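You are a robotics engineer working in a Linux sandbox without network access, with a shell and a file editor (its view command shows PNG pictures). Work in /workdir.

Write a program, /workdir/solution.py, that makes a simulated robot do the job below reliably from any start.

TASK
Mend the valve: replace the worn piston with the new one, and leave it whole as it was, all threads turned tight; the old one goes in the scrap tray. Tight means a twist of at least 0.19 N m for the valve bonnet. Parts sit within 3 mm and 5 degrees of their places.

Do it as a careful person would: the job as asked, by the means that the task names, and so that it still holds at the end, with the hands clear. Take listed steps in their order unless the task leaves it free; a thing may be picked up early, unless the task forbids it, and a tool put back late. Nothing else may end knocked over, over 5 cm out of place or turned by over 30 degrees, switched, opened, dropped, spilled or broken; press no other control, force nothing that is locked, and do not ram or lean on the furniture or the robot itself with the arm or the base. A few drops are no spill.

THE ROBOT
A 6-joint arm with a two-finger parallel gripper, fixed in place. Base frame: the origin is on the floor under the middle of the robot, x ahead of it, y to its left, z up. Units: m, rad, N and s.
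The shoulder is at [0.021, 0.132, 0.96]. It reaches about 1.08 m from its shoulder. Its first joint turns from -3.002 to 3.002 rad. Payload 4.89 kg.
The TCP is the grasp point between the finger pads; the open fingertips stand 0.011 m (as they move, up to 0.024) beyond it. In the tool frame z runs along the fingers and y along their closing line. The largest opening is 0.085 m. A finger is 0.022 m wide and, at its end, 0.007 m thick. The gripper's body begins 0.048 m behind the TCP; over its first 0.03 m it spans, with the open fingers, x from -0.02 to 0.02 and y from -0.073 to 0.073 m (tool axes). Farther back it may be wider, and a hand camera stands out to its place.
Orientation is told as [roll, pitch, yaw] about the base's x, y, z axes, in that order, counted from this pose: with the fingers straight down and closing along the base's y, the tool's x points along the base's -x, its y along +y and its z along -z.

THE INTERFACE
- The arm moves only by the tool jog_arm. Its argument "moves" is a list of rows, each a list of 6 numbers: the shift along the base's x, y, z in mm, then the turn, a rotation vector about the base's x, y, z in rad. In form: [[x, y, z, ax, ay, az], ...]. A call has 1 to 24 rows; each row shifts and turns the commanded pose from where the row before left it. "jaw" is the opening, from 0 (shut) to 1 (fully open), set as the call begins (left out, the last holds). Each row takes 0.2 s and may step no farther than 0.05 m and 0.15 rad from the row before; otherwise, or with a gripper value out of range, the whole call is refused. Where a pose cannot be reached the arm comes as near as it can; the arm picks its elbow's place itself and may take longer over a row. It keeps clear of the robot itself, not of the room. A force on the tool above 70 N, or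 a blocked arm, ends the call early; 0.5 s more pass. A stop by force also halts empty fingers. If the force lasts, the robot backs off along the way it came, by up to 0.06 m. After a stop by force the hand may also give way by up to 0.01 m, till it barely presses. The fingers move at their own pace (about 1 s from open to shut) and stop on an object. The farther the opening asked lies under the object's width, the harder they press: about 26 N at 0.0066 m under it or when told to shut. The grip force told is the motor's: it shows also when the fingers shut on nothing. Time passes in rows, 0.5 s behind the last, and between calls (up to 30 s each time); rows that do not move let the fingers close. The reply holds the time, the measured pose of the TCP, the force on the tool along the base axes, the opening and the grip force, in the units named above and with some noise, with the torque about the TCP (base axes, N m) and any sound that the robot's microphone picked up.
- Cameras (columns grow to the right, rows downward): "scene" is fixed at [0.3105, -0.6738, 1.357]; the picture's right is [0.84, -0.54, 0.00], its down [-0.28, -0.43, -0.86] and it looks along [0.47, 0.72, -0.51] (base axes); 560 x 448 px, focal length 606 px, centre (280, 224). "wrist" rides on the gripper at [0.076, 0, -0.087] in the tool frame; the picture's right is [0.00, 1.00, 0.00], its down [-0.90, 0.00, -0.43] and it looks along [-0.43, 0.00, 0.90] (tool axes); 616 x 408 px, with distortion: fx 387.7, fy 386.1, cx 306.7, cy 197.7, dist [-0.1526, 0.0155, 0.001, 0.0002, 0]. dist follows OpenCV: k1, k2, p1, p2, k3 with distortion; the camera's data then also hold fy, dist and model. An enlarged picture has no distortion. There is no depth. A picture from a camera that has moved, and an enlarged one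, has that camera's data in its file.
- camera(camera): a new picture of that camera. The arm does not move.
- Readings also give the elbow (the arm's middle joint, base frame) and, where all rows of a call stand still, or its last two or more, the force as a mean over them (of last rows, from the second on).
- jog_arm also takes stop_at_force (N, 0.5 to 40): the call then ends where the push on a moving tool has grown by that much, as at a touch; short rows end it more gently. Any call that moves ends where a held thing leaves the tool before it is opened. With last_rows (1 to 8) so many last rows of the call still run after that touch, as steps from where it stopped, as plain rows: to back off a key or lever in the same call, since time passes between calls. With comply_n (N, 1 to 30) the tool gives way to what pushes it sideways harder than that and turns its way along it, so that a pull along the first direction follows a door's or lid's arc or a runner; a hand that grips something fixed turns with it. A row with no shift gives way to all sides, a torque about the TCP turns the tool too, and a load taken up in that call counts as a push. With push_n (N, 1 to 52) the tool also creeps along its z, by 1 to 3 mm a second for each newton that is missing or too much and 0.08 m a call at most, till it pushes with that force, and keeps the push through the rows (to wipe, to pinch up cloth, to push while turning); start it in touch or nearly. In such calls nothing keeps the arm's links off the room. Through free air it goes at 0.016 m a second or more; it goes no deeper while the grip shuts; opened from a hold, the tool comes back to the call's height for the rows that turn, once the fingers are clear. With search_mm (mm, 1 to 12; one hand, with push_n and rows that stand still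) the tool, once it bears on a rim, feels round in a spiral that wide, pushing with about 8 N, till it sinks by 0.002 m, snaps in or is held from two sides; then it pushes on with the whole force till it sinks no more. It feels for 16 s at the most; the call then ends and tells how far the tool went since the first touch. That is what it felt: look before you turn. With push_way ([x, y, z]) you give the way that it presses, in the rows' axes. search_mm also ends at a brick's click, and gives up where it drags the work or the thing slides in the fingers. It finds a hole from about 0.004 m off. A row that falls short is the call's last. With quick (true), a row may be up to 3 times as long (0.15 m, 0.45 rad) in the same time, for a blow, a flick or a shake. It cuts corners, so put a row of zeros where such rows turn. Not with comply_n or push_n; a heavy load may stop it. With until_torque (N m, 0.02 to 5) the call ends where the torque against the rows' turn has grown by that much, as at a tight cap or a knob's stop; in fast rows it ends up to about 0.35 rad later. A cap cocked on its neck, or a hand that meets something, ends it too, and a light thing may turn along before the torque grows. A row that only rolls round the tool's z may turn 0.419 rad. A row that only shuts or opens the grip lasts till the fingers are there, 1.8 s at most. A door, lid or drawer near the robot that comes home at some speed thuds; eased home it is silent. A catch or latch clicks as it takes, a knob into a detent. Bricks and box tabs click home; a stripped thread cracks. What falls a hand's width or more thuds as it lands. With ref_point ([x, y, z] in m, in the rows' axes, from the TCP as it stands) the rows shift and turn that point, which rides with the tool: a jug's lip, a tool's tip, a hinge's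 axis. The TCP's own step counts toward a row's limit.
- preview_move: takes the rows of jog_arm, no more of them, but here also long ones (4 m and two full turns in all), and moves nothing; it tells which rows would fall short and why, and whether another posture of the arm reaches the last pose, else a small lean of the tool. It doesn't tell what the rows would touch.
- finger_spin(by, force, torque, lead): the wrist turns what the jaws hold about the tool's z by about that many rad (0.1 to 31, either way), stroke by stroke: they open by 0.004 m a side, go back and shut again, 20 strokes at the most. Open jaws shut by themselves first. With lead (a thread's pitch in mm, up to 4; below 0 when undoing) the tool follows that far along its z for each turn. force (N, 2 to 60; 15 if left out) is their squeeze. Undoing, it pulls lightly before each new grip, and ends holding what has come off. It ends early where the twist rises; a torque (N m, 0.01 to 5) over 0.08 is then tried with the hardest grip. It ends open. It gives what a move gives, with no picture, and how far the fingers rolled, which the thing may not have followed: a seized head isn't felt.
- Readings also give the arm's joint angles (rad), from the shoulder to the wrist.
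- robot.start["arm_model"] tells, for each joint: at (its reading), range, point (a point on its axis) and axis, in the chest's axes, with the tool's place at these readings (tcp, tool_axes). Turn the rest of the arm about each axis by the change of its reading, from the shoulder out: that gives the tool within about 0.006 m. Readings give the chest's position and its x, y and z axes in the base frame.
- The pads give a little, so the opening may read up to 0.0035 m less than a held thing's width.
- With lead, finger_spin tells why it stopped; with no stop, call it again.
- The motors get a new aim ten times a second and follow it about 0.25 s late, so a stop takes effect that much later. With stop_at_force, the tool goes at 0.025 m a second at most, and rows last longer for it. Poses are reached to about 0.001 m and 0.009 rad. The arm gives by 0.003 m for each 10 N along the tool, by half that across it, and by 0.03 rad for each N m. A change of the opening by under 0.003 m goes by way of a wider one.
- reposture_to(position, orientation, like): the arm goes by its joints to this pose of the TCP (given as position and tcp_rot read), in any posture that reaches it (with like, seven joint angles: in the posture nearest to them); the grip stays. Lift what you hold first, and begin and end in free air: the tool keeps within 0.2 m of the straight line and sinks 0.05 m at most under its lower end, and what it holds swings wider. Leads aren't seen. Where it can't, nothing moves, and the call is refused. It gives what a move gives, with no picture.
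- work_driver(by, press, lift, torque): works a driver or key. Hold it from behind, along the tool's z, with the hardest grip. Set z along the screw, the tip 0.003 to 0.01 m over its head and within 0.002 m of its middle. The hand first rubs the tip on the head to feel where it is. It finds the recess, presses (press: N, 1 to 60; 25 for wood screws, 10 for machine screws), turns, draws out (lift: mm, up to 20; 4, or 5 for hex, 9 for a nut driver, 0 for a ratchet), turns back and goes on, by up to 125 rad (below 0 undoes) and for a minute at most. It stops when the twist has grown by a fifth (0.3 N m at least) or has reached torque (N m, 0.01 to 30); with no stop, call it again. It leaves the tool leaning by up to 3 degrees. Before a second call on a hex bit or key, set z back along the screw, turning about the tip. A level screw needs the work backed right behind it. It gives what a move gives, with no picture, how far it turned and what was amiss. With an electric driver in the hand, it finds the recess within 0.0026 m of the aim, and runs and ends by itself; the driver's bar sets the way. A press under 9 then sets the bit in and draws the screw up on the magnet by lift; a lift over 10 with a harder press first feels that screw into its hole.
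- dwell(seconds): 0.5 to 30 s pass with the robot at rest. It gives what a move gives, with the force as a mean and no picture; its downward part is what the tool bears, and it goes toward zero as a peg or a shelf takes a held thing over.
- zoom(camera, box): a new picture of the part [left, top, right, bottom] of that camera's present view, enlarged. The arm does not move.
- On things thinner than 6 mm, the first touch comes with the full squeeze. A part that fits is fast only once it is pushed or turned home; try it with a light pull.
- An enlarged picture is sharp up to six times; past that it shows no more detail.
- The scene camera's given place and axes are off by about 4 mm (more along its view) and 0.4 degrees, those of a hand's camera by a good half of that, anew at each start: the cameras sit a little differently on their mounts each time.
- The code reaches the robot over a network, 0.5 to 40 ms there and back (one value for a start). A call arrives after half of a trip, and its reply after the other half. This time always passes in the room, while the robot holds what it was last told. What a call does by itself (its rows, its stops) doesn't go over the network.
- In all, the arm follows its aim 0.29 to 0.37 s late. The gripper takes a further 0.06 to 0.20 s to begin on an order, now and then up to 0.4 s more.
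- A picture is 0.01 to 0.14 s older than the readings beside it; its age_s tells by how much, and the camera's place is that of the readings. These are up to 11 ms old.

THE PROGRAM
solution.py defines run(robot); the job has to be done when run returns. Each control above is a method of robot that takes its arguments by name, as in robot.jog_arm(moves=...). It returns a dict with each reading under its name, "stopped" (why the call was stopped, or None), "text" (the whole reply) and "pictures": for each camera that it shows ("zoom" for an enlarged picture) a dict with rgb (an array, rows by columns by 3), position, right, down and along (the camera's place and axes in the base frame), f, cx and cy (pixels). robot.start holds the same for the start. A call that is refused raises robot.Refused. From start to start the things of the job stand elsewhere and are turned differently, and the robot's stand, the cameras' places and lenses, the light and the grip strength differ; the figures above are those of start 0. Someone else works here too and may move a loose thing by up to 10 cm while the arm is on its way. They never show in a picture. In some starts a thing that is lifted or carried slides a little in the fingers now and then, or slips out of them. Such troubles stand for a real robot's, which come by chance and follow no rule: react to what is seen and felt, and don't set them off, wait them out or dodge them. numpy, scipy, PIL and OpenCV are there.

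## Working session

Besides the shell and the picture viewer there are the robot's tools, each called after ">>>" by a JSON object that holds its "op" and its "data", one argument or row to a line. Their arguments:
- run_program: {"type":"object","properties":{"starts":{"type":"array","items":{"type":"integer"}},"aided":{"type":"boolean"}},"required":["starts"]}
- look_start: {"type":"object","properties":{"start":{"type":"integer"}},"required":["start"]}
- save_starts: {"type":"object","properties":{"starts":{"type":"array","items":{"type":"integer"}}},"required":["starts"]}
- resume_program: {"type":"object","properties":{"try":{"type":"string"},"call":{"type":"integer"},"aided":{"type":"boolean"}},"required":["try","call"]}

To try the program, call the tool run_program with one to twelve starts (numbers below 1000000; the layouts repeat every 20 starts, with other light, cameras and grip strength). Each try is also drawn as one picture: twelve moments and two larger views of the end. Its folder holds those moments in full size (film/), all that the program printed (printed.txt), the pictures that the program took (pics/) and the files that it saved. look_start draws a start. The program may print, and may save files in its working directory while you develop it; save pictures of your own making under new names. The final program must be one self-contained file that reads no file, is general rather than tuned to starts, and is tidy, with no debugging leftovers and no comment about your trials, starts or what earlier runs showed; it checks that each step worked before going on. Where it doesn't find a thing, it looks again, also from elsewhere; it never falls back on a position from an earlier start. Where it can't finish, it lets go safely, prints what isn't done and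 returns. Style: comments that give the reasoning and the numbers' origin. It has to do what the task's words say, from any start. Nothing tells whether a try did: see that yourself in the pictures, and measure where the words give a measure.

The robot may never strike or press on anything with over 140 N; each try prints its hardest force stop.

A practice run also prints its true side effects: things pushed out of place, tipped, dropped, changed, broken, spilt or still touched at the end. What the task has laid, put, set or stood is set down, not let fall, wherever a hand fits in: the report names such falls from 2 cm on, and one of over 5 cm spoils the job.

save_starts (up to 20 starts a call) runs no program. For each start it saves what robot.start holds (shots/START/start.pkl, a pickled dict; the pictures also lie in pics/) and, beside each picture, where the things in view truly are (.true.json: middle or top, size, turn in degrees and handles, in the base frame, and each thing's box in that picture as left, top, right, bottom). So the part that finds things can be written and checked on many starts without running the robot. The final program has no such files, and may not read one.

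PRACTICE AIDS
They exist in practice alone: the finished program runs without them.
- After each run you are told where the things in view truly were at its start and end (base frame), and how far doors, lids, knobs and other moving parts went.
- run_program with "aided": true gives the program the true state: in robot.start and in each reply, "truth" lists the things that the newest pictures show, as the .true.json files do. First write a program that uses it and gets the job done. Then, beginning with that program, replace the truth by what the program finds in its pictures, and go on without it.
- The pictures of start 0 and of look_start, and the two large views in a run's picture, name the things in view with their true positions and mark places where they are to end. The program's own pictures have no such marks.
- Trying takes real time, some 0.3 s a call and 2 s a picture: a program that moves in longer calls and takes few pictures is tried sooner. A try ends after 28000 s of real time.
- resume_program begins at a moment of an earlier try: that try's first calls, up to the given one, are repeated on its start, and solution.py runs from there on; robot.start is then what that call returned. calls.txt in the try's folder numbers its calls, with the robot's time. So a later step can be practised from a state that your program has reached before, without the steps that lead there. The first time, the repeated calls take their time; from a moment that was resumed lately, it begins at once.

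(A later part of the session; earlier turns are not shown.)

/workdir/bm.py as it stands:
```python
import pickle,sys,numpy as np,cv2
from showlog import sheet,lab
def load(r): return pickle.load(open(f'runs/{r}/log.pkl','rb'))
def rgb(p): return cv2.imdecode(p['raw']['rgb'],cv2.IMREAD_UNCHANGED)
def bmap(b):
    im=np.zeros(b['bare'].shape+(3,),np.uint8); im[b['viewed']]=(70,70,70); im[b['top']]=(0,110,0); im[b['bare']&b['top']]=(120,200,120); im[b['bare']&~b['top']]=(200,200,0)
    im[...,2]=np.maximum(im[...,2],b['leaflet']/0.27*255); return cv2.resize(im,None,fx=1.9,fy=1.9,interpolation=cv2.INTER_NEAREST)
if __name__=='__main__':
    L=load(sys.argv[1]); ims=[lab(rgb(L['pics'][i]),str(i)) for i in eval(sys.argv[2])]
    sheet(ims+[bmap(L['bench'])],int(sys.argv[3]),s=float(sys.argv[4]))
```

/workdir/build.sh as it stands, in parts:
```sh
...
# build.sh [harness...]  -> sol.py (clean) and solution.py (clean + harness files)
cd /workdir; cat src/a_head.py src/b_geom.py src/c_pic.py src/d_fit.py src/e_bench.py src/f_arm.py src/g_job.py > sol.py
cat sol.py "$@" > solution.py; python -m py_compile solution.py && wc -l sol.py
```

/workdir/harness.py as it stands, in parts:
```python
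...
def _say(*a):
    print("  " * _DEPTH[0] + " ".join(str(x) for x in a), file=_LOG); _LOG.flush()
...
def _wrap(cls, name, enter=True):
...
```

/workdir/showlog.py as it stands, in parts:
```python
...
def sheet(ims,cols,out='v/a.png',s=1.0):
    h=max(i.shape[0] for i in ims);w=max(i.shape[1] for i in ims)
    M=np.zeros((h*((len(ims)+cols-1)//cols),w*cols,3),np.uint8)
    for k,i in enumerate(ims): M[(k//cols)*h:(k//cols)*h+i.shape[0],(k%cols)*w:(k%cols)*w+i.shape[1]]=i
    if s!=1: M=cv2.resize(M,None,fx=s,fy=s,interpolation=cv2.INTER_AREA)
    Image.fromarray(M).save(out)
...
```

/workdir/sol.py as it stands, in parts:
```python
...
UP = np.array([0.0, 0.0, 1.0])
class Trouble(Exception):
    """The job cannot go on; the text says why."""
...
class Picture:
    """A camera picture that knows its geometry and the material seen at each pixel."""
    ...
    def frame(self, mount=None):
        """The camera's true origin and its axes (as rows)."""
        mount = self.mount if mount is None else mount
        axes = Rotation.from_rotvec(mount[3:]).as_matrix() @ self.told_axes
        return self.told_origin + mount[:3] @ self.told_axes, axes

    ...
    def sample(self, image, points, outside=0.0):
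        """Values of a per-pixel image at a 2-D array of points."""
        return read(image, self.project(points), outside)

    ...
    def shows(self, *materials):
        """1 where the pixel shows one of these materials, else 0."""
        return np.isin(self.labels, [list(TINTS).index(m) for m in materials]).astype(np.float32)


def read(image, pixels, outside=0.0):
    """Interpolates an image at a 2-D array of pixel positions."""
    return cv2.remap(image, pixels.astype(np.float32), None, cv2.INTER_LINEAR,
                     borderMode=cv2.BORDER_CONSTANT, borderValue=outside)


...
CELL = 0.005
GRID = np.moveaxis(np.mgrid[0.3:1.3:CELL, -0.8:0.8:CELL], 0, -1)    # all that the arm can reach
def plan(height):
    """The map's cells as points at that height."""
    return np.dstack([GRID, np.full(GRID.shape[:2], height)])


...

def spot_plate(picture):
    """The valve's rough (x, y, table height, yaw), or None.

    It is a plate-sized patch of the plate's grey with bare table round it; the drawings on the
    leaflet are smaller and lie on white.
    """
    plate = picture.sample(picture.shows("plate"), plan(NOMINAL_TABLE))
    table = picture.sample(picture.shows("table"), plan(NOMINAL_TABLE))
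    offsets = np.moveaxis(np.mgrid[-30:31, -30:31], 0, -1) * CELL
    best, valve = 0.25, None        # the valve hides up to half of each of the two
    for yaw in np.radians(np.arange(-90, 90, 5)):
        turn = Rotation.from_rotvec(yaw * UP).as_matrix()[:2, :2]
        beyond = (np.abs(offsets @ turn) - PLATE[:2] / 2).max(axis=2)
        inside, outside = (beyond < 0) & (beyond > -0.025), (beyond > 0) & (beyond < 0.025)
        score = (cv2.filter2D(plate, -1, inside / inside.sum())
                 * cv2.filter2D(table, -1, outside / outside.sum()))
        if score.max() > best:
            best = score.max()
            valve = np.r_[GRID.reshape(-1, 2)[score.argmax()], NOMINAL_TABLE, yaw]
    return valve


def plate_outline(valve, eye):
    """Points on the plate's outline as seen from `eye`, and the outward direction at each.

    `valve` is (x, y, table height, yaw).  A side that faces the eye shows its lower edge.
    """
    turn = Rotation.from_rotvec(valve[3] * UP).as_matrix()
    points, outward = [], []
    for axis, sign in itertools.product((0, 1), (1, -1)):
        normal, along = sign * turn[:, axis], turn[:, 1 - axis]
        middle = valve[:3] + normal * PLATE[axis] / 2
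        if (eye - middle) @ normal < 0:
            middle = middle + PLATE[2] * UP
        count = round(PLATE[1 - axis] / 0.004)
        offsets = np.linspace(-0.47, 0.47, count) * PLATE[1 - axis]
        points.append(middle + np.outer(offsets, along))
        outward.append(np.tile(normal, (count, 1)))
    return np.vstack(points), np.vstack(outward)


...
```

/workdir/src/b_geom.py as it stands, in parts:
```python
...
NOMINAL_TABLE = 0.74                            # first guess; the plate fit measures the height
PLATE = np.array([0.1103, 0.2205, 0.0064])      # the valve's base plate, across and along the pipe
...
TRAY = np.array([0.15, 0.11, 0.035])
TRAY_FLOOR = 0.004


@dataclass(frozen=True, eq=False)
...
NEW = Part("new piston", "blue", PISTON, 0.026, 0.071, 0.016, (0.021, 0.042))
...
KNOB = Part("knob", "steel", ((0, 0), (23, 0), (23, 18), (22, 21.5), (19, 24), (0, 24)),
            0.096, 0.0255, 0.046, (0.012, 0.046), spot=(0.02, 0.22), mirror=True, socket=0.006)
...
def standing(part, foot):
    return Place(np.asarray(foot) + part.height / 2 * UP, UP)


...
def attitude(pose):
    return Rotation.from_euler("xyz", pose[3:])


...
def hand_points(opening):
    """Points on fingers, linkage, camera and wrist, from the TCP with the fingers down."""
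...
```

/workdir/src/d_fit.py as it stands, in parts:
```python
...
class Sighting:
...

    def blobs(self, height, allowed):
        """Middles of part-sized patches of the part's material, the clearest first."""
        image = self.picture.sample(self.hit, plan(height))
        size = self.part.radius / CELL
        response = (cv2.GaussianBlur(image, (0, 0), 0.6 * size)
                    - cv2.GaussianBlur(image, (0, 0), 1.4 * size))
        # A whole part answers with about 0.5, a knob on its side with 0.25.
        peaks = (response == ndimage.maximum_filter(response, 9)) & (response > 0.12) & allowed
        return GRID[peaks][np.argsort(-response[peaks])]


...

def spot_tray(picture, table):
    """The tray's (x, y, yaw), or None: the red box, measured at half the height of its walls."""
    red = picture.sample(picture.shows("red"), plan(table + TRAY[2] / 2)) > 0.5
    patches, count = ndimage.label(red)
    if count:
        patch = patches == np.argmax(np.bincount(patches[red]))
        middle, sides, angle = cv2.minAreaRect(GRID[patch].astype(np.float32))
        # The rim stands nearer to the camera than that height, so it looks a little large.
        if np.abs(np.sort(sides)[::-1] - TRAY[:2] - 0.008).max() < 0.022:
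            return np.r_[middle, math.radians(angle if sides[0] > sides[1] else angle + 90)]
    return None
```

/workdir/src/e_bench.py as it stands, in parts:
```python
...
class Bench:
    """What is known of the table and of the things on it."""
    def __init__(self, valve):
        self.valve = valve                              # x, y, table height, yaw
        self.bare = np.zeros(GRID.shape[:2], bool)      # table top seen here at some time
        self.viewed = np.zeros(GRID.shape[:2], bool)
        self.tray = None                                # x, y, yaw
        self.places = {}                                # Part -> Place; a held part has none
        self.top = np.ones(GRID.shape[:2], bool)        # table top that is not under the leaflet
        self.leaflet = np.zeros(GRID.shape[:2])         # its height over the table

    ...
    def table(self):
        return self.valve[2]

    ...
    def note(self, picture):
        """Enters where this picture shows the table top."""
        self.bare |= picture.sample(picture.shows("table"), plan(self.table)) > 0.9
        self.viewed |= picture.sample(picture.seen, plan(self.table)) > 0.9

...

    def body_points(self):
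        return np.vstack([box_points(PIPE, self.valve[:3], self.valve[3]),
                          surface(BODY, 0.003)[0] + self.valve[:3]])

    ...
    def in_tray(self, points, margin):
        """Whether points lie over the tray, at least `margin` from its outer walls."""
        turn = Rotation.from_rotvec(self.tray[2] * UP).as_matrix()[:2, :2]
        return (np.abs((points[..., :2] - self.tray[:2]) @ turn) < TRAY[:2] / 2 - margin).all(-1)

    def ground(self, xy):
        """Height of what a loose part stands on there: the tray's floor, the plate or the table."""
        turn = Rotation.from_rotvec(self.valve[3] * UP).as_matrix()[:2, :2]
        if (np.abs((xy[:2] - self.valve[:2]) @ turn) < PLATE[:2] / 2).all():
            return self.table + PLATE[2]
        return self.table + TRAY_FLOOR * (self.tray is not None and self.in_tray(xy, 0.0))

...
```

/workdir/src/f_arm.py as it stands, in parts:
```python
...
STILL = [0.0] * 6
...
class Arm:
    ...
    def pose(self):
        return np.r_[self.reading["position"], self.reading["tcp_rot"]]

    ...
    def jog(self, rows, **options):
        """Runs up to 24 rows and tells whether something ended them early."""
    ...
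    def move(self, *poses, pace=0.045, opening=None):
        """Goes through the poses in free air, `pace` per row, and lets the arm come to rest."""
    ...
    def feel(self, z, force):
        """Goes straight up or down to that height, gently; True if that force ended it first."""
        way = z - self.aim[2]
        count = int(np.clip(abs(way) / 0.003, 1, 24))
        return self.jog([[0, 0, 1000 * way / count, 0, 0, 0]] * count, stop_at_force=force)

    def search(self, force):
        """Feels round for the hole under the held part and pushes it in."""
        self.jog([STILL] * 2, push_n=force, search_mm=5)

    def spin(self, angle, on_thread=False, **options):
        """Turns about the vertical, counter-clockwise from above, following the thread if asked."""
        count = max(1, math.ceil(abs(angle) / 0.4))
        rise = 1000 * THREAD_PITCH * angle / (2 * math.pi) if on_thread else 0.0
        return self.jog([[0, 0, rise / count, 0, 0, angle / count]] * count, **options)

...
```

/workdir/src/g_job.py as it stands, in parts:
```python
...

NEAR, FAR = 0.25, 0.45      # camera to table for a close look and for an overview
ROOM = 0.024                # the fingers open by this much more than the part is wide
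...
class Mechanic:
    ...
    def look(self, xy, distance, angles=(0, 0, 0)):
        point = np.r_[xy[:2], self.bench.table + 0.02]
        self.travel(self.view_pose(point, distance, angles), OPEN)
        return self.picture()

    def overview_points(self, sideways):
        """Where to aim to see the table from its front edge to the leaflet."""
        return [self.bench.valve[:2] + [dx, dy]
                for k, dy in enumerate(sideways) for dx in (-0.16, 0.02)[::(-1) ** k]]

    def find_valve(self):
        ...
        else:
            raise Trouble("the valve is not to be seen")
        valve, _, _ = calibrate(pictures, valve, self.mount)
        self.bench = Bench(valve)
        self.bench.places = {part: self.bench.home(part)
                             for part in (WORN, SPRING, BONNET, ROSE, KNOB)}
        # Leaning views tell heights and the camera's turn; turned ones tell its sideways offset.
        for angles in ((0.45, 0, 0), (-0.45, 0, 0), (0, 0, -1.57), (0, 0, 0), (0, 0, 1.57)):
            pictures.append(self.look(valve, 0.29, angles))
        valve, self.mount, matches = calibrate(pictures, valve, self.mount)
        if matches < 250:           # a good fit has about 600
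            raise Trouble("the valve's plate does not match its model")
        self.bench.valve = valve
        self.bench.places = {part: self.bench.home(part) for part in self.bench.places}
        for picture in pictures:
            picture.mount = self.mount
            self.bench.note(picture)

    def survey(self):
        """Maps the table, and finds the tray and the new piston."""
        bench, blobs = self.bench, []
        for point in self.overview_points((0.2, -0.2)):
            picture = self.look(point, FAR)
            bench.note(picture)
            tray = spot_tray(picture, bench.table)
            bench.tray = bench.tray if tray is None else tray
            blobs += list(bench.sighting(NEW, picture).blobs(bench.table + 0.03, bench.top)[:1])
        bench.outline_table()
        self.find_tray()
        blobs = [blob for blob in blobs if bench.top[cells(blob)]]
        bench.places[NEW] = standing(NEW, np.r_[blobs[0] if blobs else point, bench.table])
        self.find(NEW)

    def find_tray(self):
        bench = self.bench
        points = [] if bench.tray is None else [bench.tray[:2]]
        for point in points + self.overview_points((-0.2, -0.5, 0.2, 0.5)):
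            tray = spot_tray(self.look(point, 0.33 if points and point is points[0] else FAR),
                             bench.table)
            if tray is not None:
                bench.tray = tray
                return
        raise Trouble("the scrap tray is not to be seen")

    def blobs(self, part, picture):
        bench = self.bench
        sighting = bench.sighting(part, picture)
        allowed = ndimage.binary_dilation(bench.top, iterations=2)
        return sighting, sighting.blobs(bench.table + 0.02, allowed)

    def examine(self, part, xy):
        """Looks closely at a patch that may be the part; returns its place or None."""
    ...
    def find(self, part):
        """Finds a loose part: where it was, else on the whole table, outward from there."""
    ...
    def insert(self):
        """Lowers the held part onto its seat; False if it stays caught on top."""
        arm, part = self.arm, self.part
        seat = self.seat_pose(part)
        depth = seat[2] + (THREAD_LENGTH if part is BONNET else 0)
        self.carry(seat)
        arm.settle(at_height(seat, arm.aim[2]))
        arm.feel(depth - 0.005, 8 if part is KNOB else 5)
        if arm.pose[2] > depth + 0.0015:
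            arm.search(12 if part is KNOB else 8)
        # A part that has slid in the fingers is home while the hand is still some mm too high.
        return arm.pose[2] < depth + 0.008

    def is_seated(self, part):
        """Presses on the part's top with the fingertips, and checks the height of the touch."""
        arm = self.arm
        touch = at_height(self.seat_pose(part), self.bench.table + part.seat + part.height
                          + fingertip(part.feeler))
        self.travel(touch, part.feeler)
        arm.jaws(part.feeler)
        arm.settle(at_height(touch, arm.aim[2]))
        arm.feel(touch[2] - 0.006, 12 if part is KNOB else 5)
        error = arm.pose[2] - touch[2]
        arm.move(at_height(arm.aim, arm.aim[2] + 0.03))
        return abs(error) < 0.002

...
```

View /workdir/v/a.png

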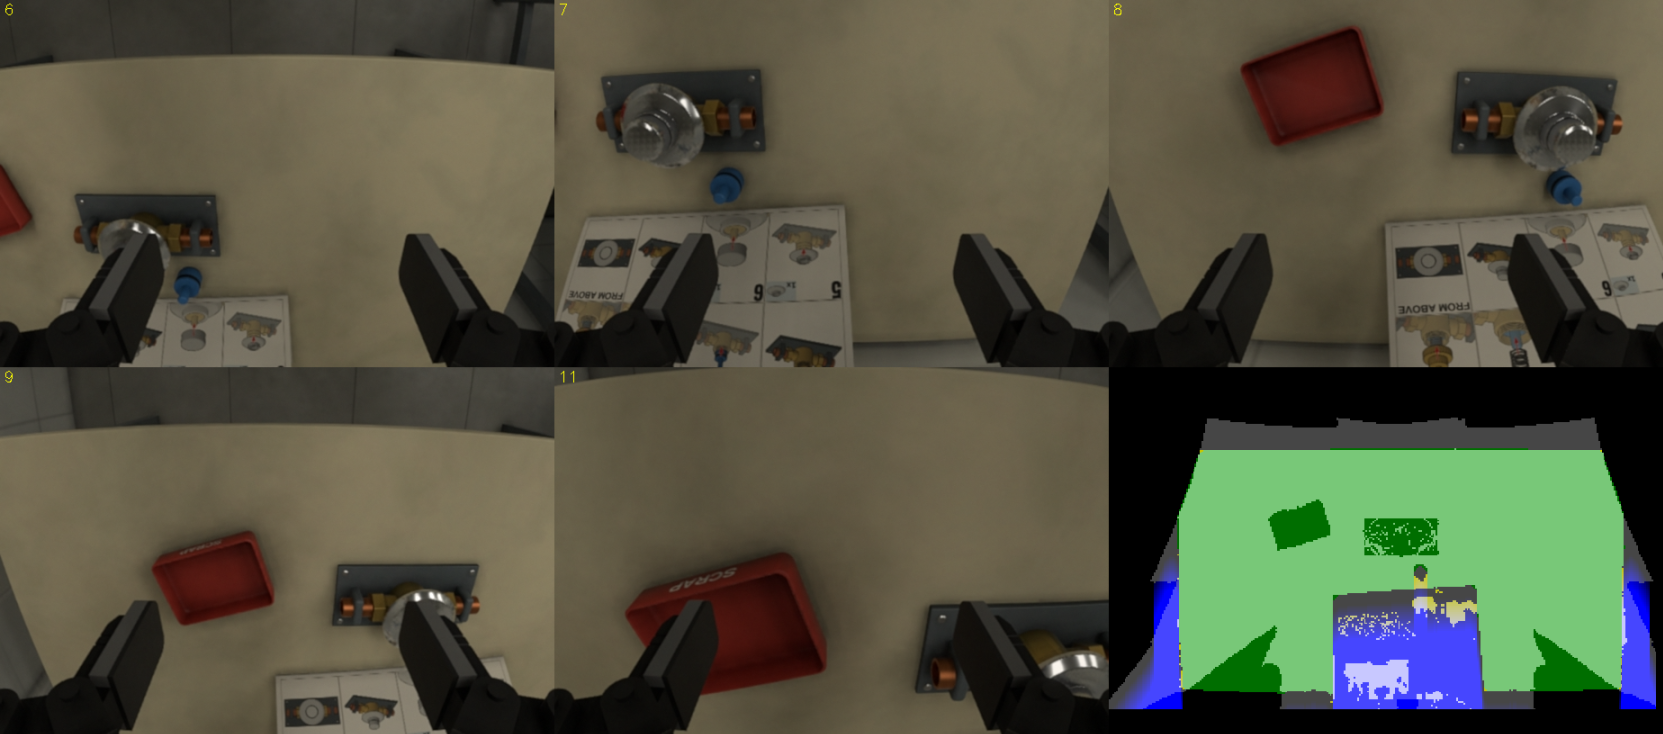

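```bash
cd /workdir; cat > ed.py <<'EOF'
def sub(p,a,b,n=1):
    p='/workdir/src/'+p; s=open(p).read(); assert s.count(a)>=1,(p,a); assert n==0 or s.count(a)==1,('many',p,a); open(p,'w').write(s.replace(a,b))
def cut(p,a,b,new):
    p='/workdir/src/'+p; s=open(p).read(); i=s.index(a); j=len(s) if b is None else s.index(b,i); open(p,'w').write(s[:i]+new+s[j:])
EOF
python - <<'EOF'
from ed import *
cut('c_pic.py','def spot_plate(picture):','def plate_outline','''def local(points, frame):
    """Points in the axes of a thing whose (x, y, ..., yaw) is `frame`."""
    turn = Rotation.from_rotvec(frame[-1] * UP).as_matrix()[:2, :2]
    return (points[..., :2] - frame[:2]) @ turn


def beyond(points, size):
    """How far points lie outside a rectangle about the origin; negative inside."""
    return (np.abs(points) - np.asarray(size)[:2] / 2).max(axis=-1)


def spot(maps, pattern, turn_range):
    """The (x, y, yaw) at which a pattern matches best, and how well (0 to 1).

    For points in the pattern's own axes, `pattern` gives one mask for each map: where it is to be 1.
    """
    offsets = np.moveaxis(np.mgrid[-50:51, -50:51], 0, -1) * CELL
    matches = []
    for yaw in np.radians(np.arange(-turn_range, turn_range, 3)):
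        masks = pattern(local(offsets, [0, 0, yaw]))
        score = np.prod([cv2.filter2D(image, -1, mask / mask.sum(), borderType=cv2.BORDER_CONSTANT)
                         for image, mask in zip(maps, masks)], axis=0)
        matches.append((np.r_[GRID.reshape(-1, 2)[score.argmax()], yaw], score.max()))
    return max(matches, key=lambda match: match[1])


def spot_box(picture, material, size, height):
    """Finds a rectangle of that material and size with bare table round it."""
    def pattern(points):
        outside = beyond(points, size)
        return (outside < 0) & (outside > -0.025), (outside > 0) & (outside < 0.025)

    maps = [picture.sample(picture.shows(shown), plan(height)) for shown in (material, "table")]
    return spot(maps, pattern, 90)


def spot_plate(picture):
    """The valve's rough (x, y, table height, yaw), or None."""
    (x, y, yaw), score = spot_box(picture, "plate", PLATE, NOMINAL_TABLE)
    # The valve hides up to half of the plate's rim and of the table round it.
    return np.array([x, y, NOMINAL_TABLE, yaw]) if score > 0.25 else None


''')
cut('d_fit.py','\n\ndef spot_tray(',None,'')
sub('b_geom.py','TRAY_FLOOR = 0.004\n','''TRAY_FLOOR = 0.004
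LEAFLET = np.array([0.3, 0.42, 0.27])           # depth with its prop, width and height
''')
sub('e_bench.py','''        self.bare = np.zeros(GRID.shape[:2], bool)      # table top seen here at some time
        self.viewed = np.zeros(GRID.shape[:2], bool)
''','''        self.views = np.zeros(GRID.shape[:2])           # how many pictures show each cell
        self.bare = np.zeros(GRID.shape[:2])            # in how many of them it is table top
''')
cut('e_bench.py','        self.bare |= picture','    def body_points','''        self.views += picture.sample(picture.seen, plan(self.table))
        self.bare += picture.sample(picture.shows("table"), plan(self.table))

    def outline_table(self):
        """Works out the table's extent and the leaflet's place from the pictures noted so far."""
        bare = self.bare / np.maximum(self.views, 1)
        patches = ndimage.label(ndimage.binary_opening(bare > 0.5, iterations=2))[0]
        largest = patches == np.argmax(np.bincount(patches[patches > 0]))
        hull = cv2.convexHull(cv2.findNonZero(largest.astype(np.uint8)))
        self.top = cv2.fillConvexPoly(np.zeros(bare.shape, np.uint8), hull, 1) > 0

        def lower_edge(points):
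            depth, side = points[..., 0], np.abs(points[..., 1]) - LEAFLET[1] / 2
            front, back = (depth < 0) & (depth > -0.03), (depth > 0) & (depth < 0.03)
            return back & (side < 0), front & (side < 0), back & (side > 0) & (side < 0.03)

        edge, score = spot([np.minimum(self.views, 1) - bare, bare, bare], lower_edge, 45)
        if score > 0.25:
            points = local(GRID, edge)
            under = beyond(points - [LEAFLET[0] / 2, 0], LEAFLET) < 0.005
            # It leans back by 27 degrees, so it rises by 2 for each 1 of depth.
            self.leaflet = under * np.clip(2 * points[..., 0], 0, LEAFLET[2])
            self.top &= ~under

''')
cut('e_bench.py','        turn = Rotation.from_rotvec(self.tray[2] * UP)','    def ground','''        return beyond(local(points, self.tray), TRAY) < -margin

''')
cut('e_bench.py','        turn = Rotation.from_rotvec(self.valve[3] * UP)','            return self.table + PLATE[2]','''        if beyond(local(xy, self.valve), PLATE) < 0:
''')
g='g_job.py'
cut(g,'    def survey(self):','    def blobs(self','''    def survey(self):
        """Maps the table, and finds the tray and the new piston."""
        bench = self.bench
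        pictures = [self.look(point, FAR) for point in self.overview_points((0.2, -0.2))]
        for picture in pictures:
            bench.note(picture)
        bench.outline_table()
        bench.tray = max(map(self.spot_tray, pictures), key=lambda match: match[1])[0]
        self.find_tray()
        blobs = [blob for picture in pictures for blob in self.blobs(NEW, picture)[1]]
        bench.places[NEW] = standing(NEW, np.r_[blobs[0] if blobs else bench.valve[:2], bench.table])
        self.find(NEW)

    def spot_tray(self, picture):
        return spot_box(picture, "red", TRAY, self.bench.table + TRAY[2])

    def find_tray(self):
        """Finds the tray: where it was, else on the whole table."""
        def candidates():
            yield self.bench.tray
            for point in [self.bench.tray, *self.overview_points((-0.2, -0.5, 0.2, 0.5))]:
                tray, score = self.spot_tray(self.look(point, FAR))
                if score > 0.2:
                    yield tray

        for xy in candidates():
            tray, score = self.spot_tray(self.look(xy, MIDWAY))
            if score > 0.55:        # a tray in full view reaches 0.8
                self.bench.tray = tray
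                return
        raise Trouble("the scrap tray is not to be seen")

''')
sub(g,'NEAR, FAR = 0.25, 0.45      # camera to table for a close look and for an overview','NEAR, MIDWAY, FAR = 0.25, 0.3, 0.45     # camera to table: for a part, plate or tray, overview')
sub(g,'self.look(valve, 0.29, angles)','self.look(valve, MIDWAY, angles)')
cut(g,'        arm.feel(depth - 0.005, 8 if','    def is_seated','''        # Brushing the rim may stop the hand too, so it goes on for as long as it gains depth.
        force, before = 12 if part is KNOB else 5, math.inf
        while depth + 0.0015 < arm.pose[2] < before - 0.001:
            before = arm.pose[2]
            arm.feel(depth - 0.005, force)
        if arm.pose[2] > depth + 0.0015:
            arm.search(force + 3)
        # A part that has slid in the fingers is home while the hand is still some mm too high.
        return arm.pose[2] < depth + 0.008 and (part is not KNOB or arm.resists_pull())

''')
sub(g,'arm.feel(touch[2] - 0.006, 12 if part is KNOB else 5)','arm.feel(touch[2] - 0.006, 5)')
sub('f_arm.py','    def spin(self','''    def resists_pull(self):
        """Whether the held part is fast.  The pull grows by 1.5 N a step, and ends at 3 N."""
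        start, fast = self.aim, False
        while not fast and self.aim[2] < start[2] + 0.005:
            self.jog([[0, 0, 0.5, 0, 0, 0]] + [STILL] * 4)
            fast = self.reading["mean force"][2] < -3
        self.move(start)
        return fast

    def spin(self''')
EOF
cat >> harness.py <<'EOF'
_wrap(Arm, "resists_pull", False)
_spot = spot
def spot(*a):
    r = _spot(*a); _say("spot", r); return r
EOF
./build.sh harness.py; cat > t5.py <<'EOF'
from sol import *
import bm,sys,pickle,json,time
np.set_printoptions(precision=3,suppress=True,linewidth=200)
def pic(p,mount=None):
    raw=dict(p['raw']); raw['rgb']=bm.rgb(p); pts=hand_points(round(min(p['opening'],0.085),3))
    return Picture(raw,p['mount'] if mount is None else mount,p['tint'],p['pose'][:3]+attitude(p['pose']).apply(pts[pts[:,2]<0.045]))
if __name__=='__main__':
  import sol
  _s=sol.spot
  def sp(*a):
    t=time.time(); r=_s(*a); print(r,round(time.time()-t,2)); return r
  sol.spot=sp; ims=[]
  for r in ('013_start0','013_start17'):
    L=bm.load(r); b=Bench(L['bench']['valve']); m=L['pics'][8]['mount']
    P=[pic(p,m) for p in L['pics'][:11]]
    for p in P[:10]: b.note(p)
    b.outline_table()
    for p in P[6:]: sol.spot_box(p,'red',TRAY,b.table+TRAY[2])
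    ims.append(bm.bmap(vars(b)))
  bm.sheet(ims,2)
  sol.spot=_s
  for k in range(20):
    s=pickle.load(open(f'shots/{k}/start.pkl','rb')); tr=json.load(open(f'shots/{k}/pics/000_scene.true.json'))['things']
    V=[t for t in tr if t['name']=='push knob'][0]['centre']
    v,sc=spot_box(Picture(s['pictures']['scene']),'plate',PLATE,0.74); print(k,(v[:2]-V[:2])*1000,round(sc,2),end='; ')
EOF
python - <<'EOF'
s=open('/workdir/bm.py').read()
s=s.replace("def bmap(b):\n","def bmap(b):\n    b=dict(b); b['viewed']=b['views']>0.5; b['bare']=b['bare']/np.maximum(b['views'],1)>0.5\n")
open('/workdir/bm.py','w').write(s)
EOF
python t5.py
```

```text
1332 sol.py
(array([0.94, 0.09, 0.  ]), np.float64(0.7840814194064026)) 0.65
(array([ 0.74, -0.1 ,  0.  ]), np.float32(0.040571127)) 0.74
(array([ 0.3  , -0.8  , -1.571]), np.float32(0.0)) 0.75
(array([ 0.78 , -0.235,  0.628]), np.float32(0.8838974)) 0.85
(array([ 0.775, -0.23 ,  0.576]), np.float32(0.55068284)) 0.64
(array([ 0.78 , -0.24 ,  0.628]), np.float32(0.88030696)) 0.77
(array([0.945, 0.06 , 0.052]), np.float64(0.677610567036966)) 0.59
(array([ 0.74 , -0.12 , -0.367]), np.float32(0.16652702)) 0.88
(array([0.78, 0.02, 0.  ]), np.float32(0.0050689946)) 0.82
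(array([ 0.755, -0.235, -1.257]), np.float32(0.89042026)) 0.7
(array([ 0.75 , -0.235, -1.257]), np.float32(0.74453306)) 0.74
(array([ 0.75 , -0.24 , -1.257]), np.float32(0.8921141)) 0.78
0 [ 5. 15.] 0.36; 1 [ 10. -10.] 0.45; 2 [ 5. 10.] 0.49; 3 [5. 5.] 0.43; 4 [-5. -0.] 0.47; 5 [10. 20.] 0.43; 6 [15. 15.] 0.35; 7 [10. -5.] 0.42; 8 [10.  0.] 0.45; 9 [ 0. -5.] 0.41; 10 [10. 15.] 0.41; 11 [  5. -10.] 0.44; 12 [ 0. -0.] 0.46; 13 [10. -0.] 0.47; 14 [ 0. -0.] 0.41; 15 [ 5. -0.] 0.39; 16 [10. 15.] 0.39; 17 [5. 5.] 0.37; 18 [15.  0.] 0.47; 19 [ 5. -5.] 0.41; 
```

View /workdir/v/a.png

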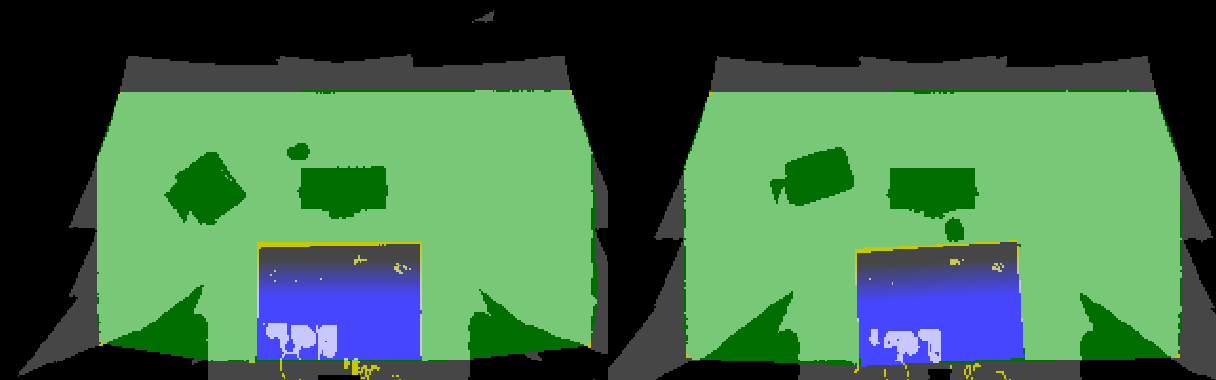

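>>> {"op": "run_program", "data": {
  "starts": [1,3,7,9,11,13,15,17,18,19,6,8],
  "aided": true
}}

```text
start 1: the program ran to its end; ended at 869 s after 576 calls; force stops 0; side effects: none; picture: runs/014_start1/film.png
truly, at the start (base frame, m): new piston middle [0.73, -0.154, 0.771], turned 53.0 degrees; chrome rose middle [0.84, 0.0, 0.821], turned -90.0 degrees; push knob middle [0.84, 0.0, 0.848], turned -90.0 degrees; scrap top [0.906, -0.233, 0.744], turned -79.0 degrees
truly, at the end (base frame, m): chrome rose middle [0.84, 0.0, 0.821], turned -90.0 degrees; valve bonnet middle [0.84, 0.0, 0.825], turned 143.0 degrees; push knob middle [0.82, 0.222, 0.752], turned -95.0 degrees; worn piston middle [0.887, -0.212, 0.775], turned -90.0 degrees; scrap top [0.906, -0.233, 0.744], turned -79.0 degrees
the bonnet slipped
Stopped: the knob does not go home.  Not done: fit the knob, check the tray.
robot time 868.7 real 1024 pics 83

start 3: the program ran to its end; ended at 545 s after 371 calls; force stops 0; side effects: none; picture: runs/014_start3/film.png
truly, at the start (base frame, m): new piston middle [0.55, -0.158, 0.771], turned 104.0 degrees; chrome rose middle [0.74, -0.05, 0.821], turned -90.0 degrees; push knob middle [0.74, -0.05, 0.848], turned -90.0 degrees; scrap top [0.703, -0.313, 0.744], turned -55.0 degrees
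truly, at the end (base frame, m): chrome rose middle [0.74, -0.05, 0.821], turned -89.0 degrees; push knob middle [0.74, -0.05, 0.848], turned -87.0 degrees; worn piston middle [0.686, -0.293, 0.775], turned -90.0 degrees; scrap top [0.703, -0.313, 0.744], turned -55.0 degrees; scrap tray middle [0.703, -0.313, 0.757], turned -55.0 degrees; valve leaflet middle [0.952, -0.033, 0.873], turned -102.0 degrees
The valve is mended.
robot time 544.8 real 720 pics 44

start 7: the program ran to its end; ended at 912 s after 966 calls; force stops 0; side effects: none; picture: runs/014_start7/film.png
truly, at the start (base frame, m): new piston middle [0.677, -0.068, 0.771], turned -36.0 degrees; chrome rose middle [0.79, -0.1, 0.821], turned -90.0 degrees; push knob middle [0.79, -0.1, 0.848], turned -90.0 degrees; scrap top [0.896, -0.342, 0.744], turned -77.0 degrees
truly, at the end (base frame, m): new piston middle [0.79, -0.101, 0.797], turned 123.0 degrees; valve spring middle [0.752, 0.182, 0.753], turned -180.0 degrees; chrome rose middle [0.656, 0.181, 0.754], turned -90.0 degrees; valve bonnet middle [0.657, 0.06, 0.765], turned -131.0 degrees; push knob middle [0.769, 0.12, 0.752], turned -90.0 degrees; worn piston middle [0.88, -0.317, 0.775], turned -90.0 degrees; scrap top [0.896, -0.342, 0.744], turned -77.0 degrees
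the new piston slipped
standing the new piston up
standing the spring up
standing the spring up
Stopped: the spring is not to be seen.  Not done: fit the spring, fit the bonnet, fit the rose, fit the knob, check the tray.
robot time 912.0 real 1154 pics 172

start 9: the program ran to its end; ended at 459 s after 490 calls; force stops 0; side effects: none; picture: runs/014_start9/film.png
truly, at the start (base frame, m): new piston middle [0.659, -0.201, 0.771], turned -56.0 degrees; chrome rose middle [0.84, -0.05, 0.821], turned -90.0 degrees; push knob middle [0.84, -0.05, 0.848], turned -90.0 degrees; scrap top [0.854, -0.364, 0.744], turned -79.0 degrees
truly, at the end (base frame, m): new piston middle [0.84, -0.05, 0.797], turned -56.0 degrees; valve spring middle [0.763, -0.009, 0.753], turned -2.0 degrees; chrome rose middle [0.704, 0.229, 0.754], turned -94.0 degrees; valve bonnet middle [0.705, 0.11, 0.765], turned -137.0 degrees; push knob middle [0.821, 0.17, 0.752], turned -90.0 degrees; worn piston middle [0.839, -0.339, 0.775], turned -90.0 degrees; scrap top [0.855, -0.364, 0.744], turned -79.0 degrees; scrap tray middle [0.855, -0.364, 0.757], turned -79.0 degrees
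the spring slipped
Stopped: the spring is not to be seen.  Not done: fit the spring, fit the bonnet, fit the rose, fit the knob, check the tray.
robot time 459.3 real 657 pics 74

start 11: the program ran to its end; ended at 481 s after 342 calls; force stops 0; side effects: none; picture: runs/014_start11/film.png
truly, at the start (base frame, m): new piston middle [0.698, -0.111, 0.771], turned 175.0 degrees; chrome rose middle [0.79, 0.05, 0.821], turned -90.0 degrees; push knob middle [0.79, 0.05, 0.848], turned -90.0 degrees; scrap top [0.87, -0.251, 0.744], turned 40.0 degrees
truly, at the end (base frame, m): chrome rose middle [0.79, 0.05, 0.821], turned -90.0 degrees; push knob middle [0.79, 0.05, 0.848], turned -79.0 degrees; worn piston middle [0.843, -0.26, 0.775], turned -90.0 degrees; scrap top [0.871, -0.251, 0.744], turned 40.0 degrees; scrap tray middle [0.871, -0.251, 0.757], turned 40.0 degrees
The valve is mended.
robot time 480.8 real 643 pics 43

start 13: the program ran to its end; ended at 82 s after 78 calls; force stops 0; side effects: none; picture: runs/014_start13/film.png
truly, at the start (base frame, m): new piston middle [0.69, -0.22, 0.771], turned -83.0 degrees; chrome rose middle [0.74, -0.05, 0.821], turned -90.0 degrees; push knob middle [0.74, -0.05, 0.848], turned -90.0 degrees; scrap top [0.79, -0.32, 0.744], turned -90.0 degrees; scrap tray middle [0.79, -0.32, 0.757], turned -90.0 degrees
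truly, at the end (base frame, m): new piston middle [0.69, -0.22, 0.771], turned -83.0 degrees; chrome rose middle [0.74, -0.05, 0.821], turned -90.0 degrees; push knob middle [0.74, -0.05, 0.848], turned -90.0 degrees; scrap top [0.79, -0.32, 0.744], turned -90.0 degrees
Stopped: the new piston is not to be seen.  Not done: survey the table, take off the knob, take off the rose, take off the bonnet, take off the spring, put the worn piston in the tray, fit the new piston, fit the spring, fit the bonnet, fit the rose, fit the knob, check the tray.
robot time 82.4 real 140 pics 25

start 15: the program ran to its end; ended at 665 s after 445 calls; force stops 0; side effects: none; picture: runs/014_start15/film.png
truly, at the start (base frame, m): new piston middle [0.667, -0.109, 0.771], turned -19.0 degrees; chrome rose middle [0.79, 0.05, 0.821], turned -90.0 degrees; push knob middle [0.79, 0.05, 0.848], turned -90.0 degrees; scrap top [0.779, -0.209, 0.744], turned -91.0 degrees
truly, at the end (base frame, m): chrome rose middle [0.79, 0.05, 0.821], turned -90.0 degrees; push knob middle [0.79, 0.05, 0.848], turned -91.0 degrees; worn piston middle [0.773, -0.186, 0.775], turned -90.0 degrees; scrap top [0.779, -0.209, 0.744], turned -91.0 degrees; scrap tray middle [0.779, -0.209, 0.757], turned -91.0 degrees; valve leaflet middle [1.058, 0.072, 0.873], turned -85.0 degrees
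the bonnet slipped
The valve is mended.
robot time 665.3 real 823 pics 66

start 17: the program ran to its end; ended at 478 s after 330 calls; force stops 0; side effects: none; picture: runs/014_start17/film.png
truly, at the start (base frame, m): new piston middle [0.889, 0.105, 0.771], turned -87.0 degrees; chrome rose middle [0.79, 0.05, 0.821], turned -90.0 degrees; push knob middle [0.79, 0.05, 0.848], turned -90.0 degrees; scrap top [0.752, -0.238, 0.744], turned -73.0 degrees
truly, at the end (base frame, m): chrome rose middle [0.79, 0.049, 0.821], turned -89.0 degrees; worn piston middle [0.736, -0.214, 0.775], turned -90.0 degrees; scrap top [0.752, -0.238, 0.744], turned -73.0 degrees; scrap tray middle [0.752, -0.238, 0.757], turned -73.0 degrees; valve leaflet middle [1.039, 0.066, 0.873], turned -86.0 degrees
The valve is mended.
robot time 477.7 real 633 pics 43

start 18: the program ran to its end; ended at 545 s after 387 calls; force stops 0; side effects: none; picture: runs/014_start18/film.png
truly, at the start (base frame, m): new piston middle [0.8, -0.256, 0.771], turned -126.0 degrees; chrome rose middle [0.79, -0.1, 0.821], turned -90.0 degrees; push knob middle [0.79, -0.1, 0.848], turned -90.0 degrees; scrap top [0.873, -0.402, 0.744], turned -73.0 degrees
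truly, at the end (base frame, m): chrome rose middle [0.79, -0.099, 0.821], turned -83.0 degrees; push knob middle [0.79, -0.1, 0.848], turned -90.0 degrees; worn piston middle [0.854, -0.374, 0.775], turned -90.0 degrees; scrap top [0.873, -0.402, 0.744], turned -73.0 degrees; scrap tray middle [0.873, -0.402, 0.757], turned -73.0 degrees; valve leaflet middle [1.027, 0.019, 0.873], turned -80.0 degrees
The valve is mended.
robot time 545.2 real 672 pics 49

start 19: the program ran to its end; ended at 554 s after 452 calls; force stops 0; side effects: none; picture: runs/014_start19/film.png
truly, at the start (base frame, m): new piston middle [0.72, -0.186, 0.771], turned -8.0 degrees; chrome rose middle [0.89, -0.1, 0.821], turned -90.0 degrees; push knob middle [0.89, -0.1, 0.848], turned -90.0 degrees; scrap top [0.829, -0.344, 0.744], turned -58.0 degrees
truly, at the end (base frame, m): chrome rose middle [0.89, -0.101, 0.821], turned -90.0 degrees; push knob middle [0.89, -0.1, 0.848], turned -90.0 degrees; worn piston middle [0.811, -0.327, 0.775], turned -90.0 degrees; scrap top [0.829, -0.344, 0.744], turned -58.0 degrees; scrap tray middle [0.829, -0.344, 0.757], turned -58.0 degrees; valve leaflet middle [1.136, -0.113, 0.873], turned -79.0 degrees
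The valve is mended.
robot time 553.5 real 753 pics 62

start 6: the program ran to its end; ended at 785 s after 522 calls; force stops 0; side effects: none; picture: runs/014_start6/film.png
truly, at the start (base frame, m): new piston middle [0.781, -0.023, 0.771], turned -118.0 degrees; chrome rose middle [0.89, 0.05, 0.821], turned -90.0 degrees; push knob middle [0.89, 0.05, 0.848], turned -90.0 degrees; scrap top [0.853, -0.173, 0.744], turned -96.0 degrees
truly, at the end (base frame, m): chrome rose middle [0.89, 0.05, 0.821], turned -90.0 degrees; valve bonnet middle [0.89, 0.05, 0.825], turned -136.0 degrees; push knob middle [0.871, 0.272, 0.752], turned -90.0 degrees; worn piston middle [0.847, -0.144, 0.775], turned -90.0 degrees; scrap top [0.853, -0.173, 0.744], turned -96.0 degrees; valve leaflet middle [1.14, 0.152, 0.873], turned -84.0 degrees
Stopped: the knob does not go home.  Not done: fit the knob, check the tray.
robot time 784.8 real 969 pics 71

start 8: the program ran to its end; ended at 527 s after 345 calls; force stops 0; side effects: none; picture: runs/014_start8/film.png
truly, at the start (base frame, m): new piston middle [0.674, -0.188, 0.771], turned 99.0 degrees; chrome rose middle [0.74, 0.0, 0.821], turned -90.0 degrees; push knob middle [0.74, 0.0, 0.848], turned -90.0 degrees; scrap top [0.772, -0.311, 0.744], turned -93.0 degrees
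truly, at the end (base frame, m): new piston middle [0.739, 0.0, 0.797], turned 107.0 degrees; valve bonnet middle [0.71, -0.001, 0.825], turned -164.0 degrees; worn piston middle [0.766, -0.28, 0.775], turned -90.0 degrees; scrap top [0.772, -0.311, 0.744], turned -93.0 degrees
the bonnet slipped
Stopped: the bonnet is not to be seen.  Not done: fit the bonnet, fit the rose, fit the knob, check the tray.
robot time 526.6 real 674 pics 61
```

```bash
cd /workdir; cat > lg.sh <<'EOF'
#!/bin/bash
# lg.sh run  from-pattern  nlines [width]
awk -v p="$2" 'f||$0~p{f=1;print}' /workdir/runs/$1/exp.txt | grep -v "^ *> \(find\|examine\|pinch\|set_down\)\|< find\|< examine\|< pinch\|< free_spot\|< lift_off" | sed 's/  */ /g; s/np.float[0-9]*//g; s/array//g' | head -${3:-30} | cut -c1-${4:-150}
EOF
chmod +x lg.sh; ./lg.sh 014_start6 "put_on knob" 22; echo; grep -h "resists_pull" runs/014*/exp.txt | cut -c1-150; ./lg.sh 014_start13 "> survey" 40 130
```

```text
> put_on knob
 pic 41 [ 0.8066 0.2712 1.1009 0.002 -0.002 -0.002 ]
 > fetch knob
 pic 42 [ 0.8694 0.2711 0.9118 0.002 0. -0.002 ]
 fit knob 1 up P([0.8709 0.2707 0.7526] tilt 0 head 0) q 0.80
 TRUE knob err mm [ 0.9 -0.3 0.6] tilt 0 yaw -90.0
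 < feel 0.7661 8 = False | t449.0 p[ 0.8701 0.2711 0.7656 0.002 0. -0.002 ] o0.0698 F[-0.4, 0.3, -0.9] Tz0.03
 < shut_on 0.0460 = True | t452.9 p[ 0.8711 0.2705 0.7659 -0.005 0.004 -0.002 ] o0.046 F[-0.6, 0.1, 0.2] Tz-0.01
 > insert 
 < carry [0.8902 0.0497 0.8621 0. 0. 0. ] = None | t457.9 p[ 0.8896 0.0495 0.8878 -0.002 0. 0. ] o0.046 F[-0.4, 0.7, -0.1] Tz0.0
 !! ['heard: snap'] | t461.5 p[ 0.8902 0.0497 0.8618 0.002 -0.006 0. ] o0.046 F[-1.3, -0.2, 7.9] Tz0.03
 < feel 0.8571 12 = False | t461.5 p[ 0.8902 0.0497 0.8618 0.002 -0.006 0. ] o0.046 F[-1.3, -0.2, 7.9] Tz0.03
 < resists_pull = False | t481.4 p[ 0.8903 0.0497 0.8618 0. 0. -0.002 ] o0.046 F[-2.3, 0.5, 6.9] Tz-0.02
 < insert = False | t481.4 p[ 0.8903 0.0497 0.8618 0. 0. -0.002 ] o0.046 F[-2.3, 0.5, 6.9] Tz-0.02
 > lay_out 
 !! ['heard: pop'] | t486.8 p[ 0.8693 0.2706 0.7776 0. -0.001 -0.002 ] o0.046 F[0.1, 0.0, -1.2] Tz0.0
 < carry [0.87 0.27 0.7661 0. 0. 0. ] = None | t486.8 p[ 0.8693 0.2706 0.7776 0. -0.001 -0.002 ] o0.046 F[0.1, 0.0, -1.2] Tz0.0
 < feel 0.7461 3 = True | t488.6 p[ 0.8695 0.2708 0.7656 0. -0.001 -0.002 ] o0.046 F[0.5, 0.0, 0.3] Tz0.01
 pic 43 [ 0.8678 0.27 0.9116 0. -0.001 -0.002 ]
 fit knob 1 up P([0.8693 0.2705 0.7526] tilt 0 head 0) q 0.80
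 pic 44 [0.869 0.1909 0.8895 0.553 0.004 0. ]
 pic 45 [ 0.8177 0.271 0.9013 0.005 -0.353 -0.005 ]

    < resists_pull  = False | t571.6 p[ 0.8416 -0.0001  0.8617  0.007  -0.005   0.01  ] o0.0457 F[3.4, -0.2, 8.5] Tz0.09
    < resists_pull  = False | t637.0 p[ 0.8413 -0.0002  0.862   0.002  -0.002   0.005 ] o0.0452 F[0.1, -1.8, 10.3] Tz0.05
    < resists_pull  = False | t704.0 p[ 0.8418 -0.0005  0.8616  0.005  -0.004   0.002 ] o0.0457 F[0.1, 2.1, 10.7] Tz-0.05
    < resists_pull  = False | t771.3 p[ 0.8411 -0.0001  0.862  -0.002  -0.005   0.002 ] o0.0457 F[1.1, 3.0, 7.5] Tz0.05
    < resists_pull  = False | t838.9 p[ 0.8411 -0.0002  0.8618  0.002  -0.005  -0.002 ] o0.0455 F[1.6, 1.0, 8.0] Tz0.08
    < resists_pull  = True | t462.7 p[ 0.7906  0.0499  0.8628 -0.002   0.007   0.004 ] o0.0452 F[-1.5, -4.3, -0.3] Tz0.07
    < resists_pull  = False | t593.7 p[ 0.7906  0.0498  0.8628  0.005  -0.007  -0.002 ] o0.0459 F[2.1, -0.3, 9.2] Tz0.08
    < resists_pull  = True | t649.0 p[ 0.791   0.0498  0.8626  0.002  -0.002  -0.005 ] o0.0457 F[-0.5, -0.6, -0.2] Tz0.01
    < resists_pull  = True | t459.8 p[ 0.7912  0.0499  0.8621 -0.002   0.005  -0.003 ] o0.0458 F[-2.8, -6.3, -1.6] Tz0.03
    < resists_pull  = True | t527.1 p[ 0.7901 -0.1001  0.8624  0.     -0.006  -0.002 ] o0.0459 F[2.8, 2.1, -1.3] Tz-0.01
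    < resists_pull  = True | t536.1 p[ 0.8898 -0.1001  0.8625  0.004  -0.004   0.    ] o0.0461 F[0.8, -1.1, -1.0] Tz0.1
    < resists_pull  = False | t469.3 p[ 0.7401 -0.0501  0.863   0.      0.002  -0.005 ] o0.0461 F[-2.6, 0.5, 10.2] Tz-0.01
    < resists_pull  = True | t527.1 p[ 0.7405 -0.0502  0.863   0.002  -0.007   0.    ] o0.0461 F[1.1, -2.5, -0.1] Tz0.04
    < resists_pull  = False | t481.4 p[ 0.8903  0.0497  0.8618  0.      0.     -0.002 ] o0.046 F[-2.3, 0.5, 6.9] Tz-0.02
    < resists_pull  = False | t547.8 p[ 0.8898  0.0497  0.8623  0.002  -0.002   0.005 ] o0.0461 F[0.8, 1.9, 9.0] Tz-0.03
    < resists_pull  = False | t616.3 p[ 0.8905  0.0498  0.8617  0.     -0.002   0.002 ] o0.0461 F[-5.0, 2.4, 12.1] Tz0.07
    < resists_pull  = False | t685.1 p[ 0.89    0.05    0.8619  0.002  -0.005   0.    ] o0.0462 F[-2.0, -0.2, 8.2] Tz-0.05
    < resists_pull  = False | t757.1 p[ 0.8899  0.0499  0.8619 -0.009   0.002   0.    ] o0.0459 F[-2.0, 0.7, 8.0] Tz-0.04
> survey 
 pic 6 [ 0.5172 0.1481 1.1006 -0.004 0. 0.002 ]
 pic 7 [ 0.6965 0.149 1.1012 -0.004 0.002 0.002 ]
 pic 8 [ 0.6956 -0.2514 1.1019 -0.004 0. 0.004 ]
 pic 9 [ 0.5149 -0.2504 1.1023 -0.004 0. 0.004 ]
 spot (([ 0.685, -0.14 , 0. ]), (0.6495231210568656))
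 spot (([ 0.74 , -0.23 , -0.7854]), (0.13285439))
 spot (([ 0.785 , -0.175 , 1.5184]), (0.094353355))
 spot (([ 0.785 , -0.32 , -1.5708]), (0.8441502))
 spot (([ 0.785 , -0.32 , -1.5708]), (0.6493882))
 pic 10 [ 0.767 -0.3211 0.9763 -0.004 0.002 0.004 ]
 spot (([ 0.79 , -0.32 , -1.5708]), (0.8368232))
 pic 11 [ 0.6885 -0.214 0.9125 -0.004 0. 0.002 ]
 pic 12 [ 0.6264 -0.2147 1.1026 -0.004 0. 0.002 ]
 pic 13 [ 0.6893 -0.2193 0.9126 -0.004 0. 0.004 ]
 pic 14 [ 0.6979 -0.2512 1.1014 -0.004 0. 0.004 ]
 pic 15 [ 0.6878 -0.2193 0.9122 -0.004 0. 0.004 ]
 pic 16 [ 0.5176 -0.2501 1.1026 -0.004 0. 0.004 ]
 pic 17 [ 0.6747 -0.5333 1.1005 -0.004 0.002 0.002 ]
 pic 18 [ 0.6883 -0.2165 0.9132 -0.004 0. 0.002 ]
 pic 19 [ 0.5205 -0.5513 1.1022 -0.004 0. 0.002 ]
 pic 20 [ 0.697 0.1522 1.1026 -0.004 0.002 0.004 ]
 pic 21 [ 0.6902 -0.2098 0.9111 -0.004 0. 0.002 ]
 pic 22 [ 0.5159 0.1497 1.1022 -0.004 0. 0.004 ]
 pic 23 [ 0.6978 0.4508 1.0996 -0.004 0. 0.002 ]
 pic 24 [ 0.517 0.4511 1.1016 -0.004 0. 0.002 ]
 X find Trouble('the new piston is not to be seen') | t80.3 p[ 0.517 0.4511 1.1016 -0.004 0. 0.002 ] o0.0852 F[0.0, 0.7, -0.4] Tz-
X survey Trouble('the new piston is not to be seen') | t80.3 p[ 0.517 0.4511 1.1016 -0.004 0. 0.002 ] o0.0852 F[0.0, 0.7, -0.4] Tz
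> withdraw 
```

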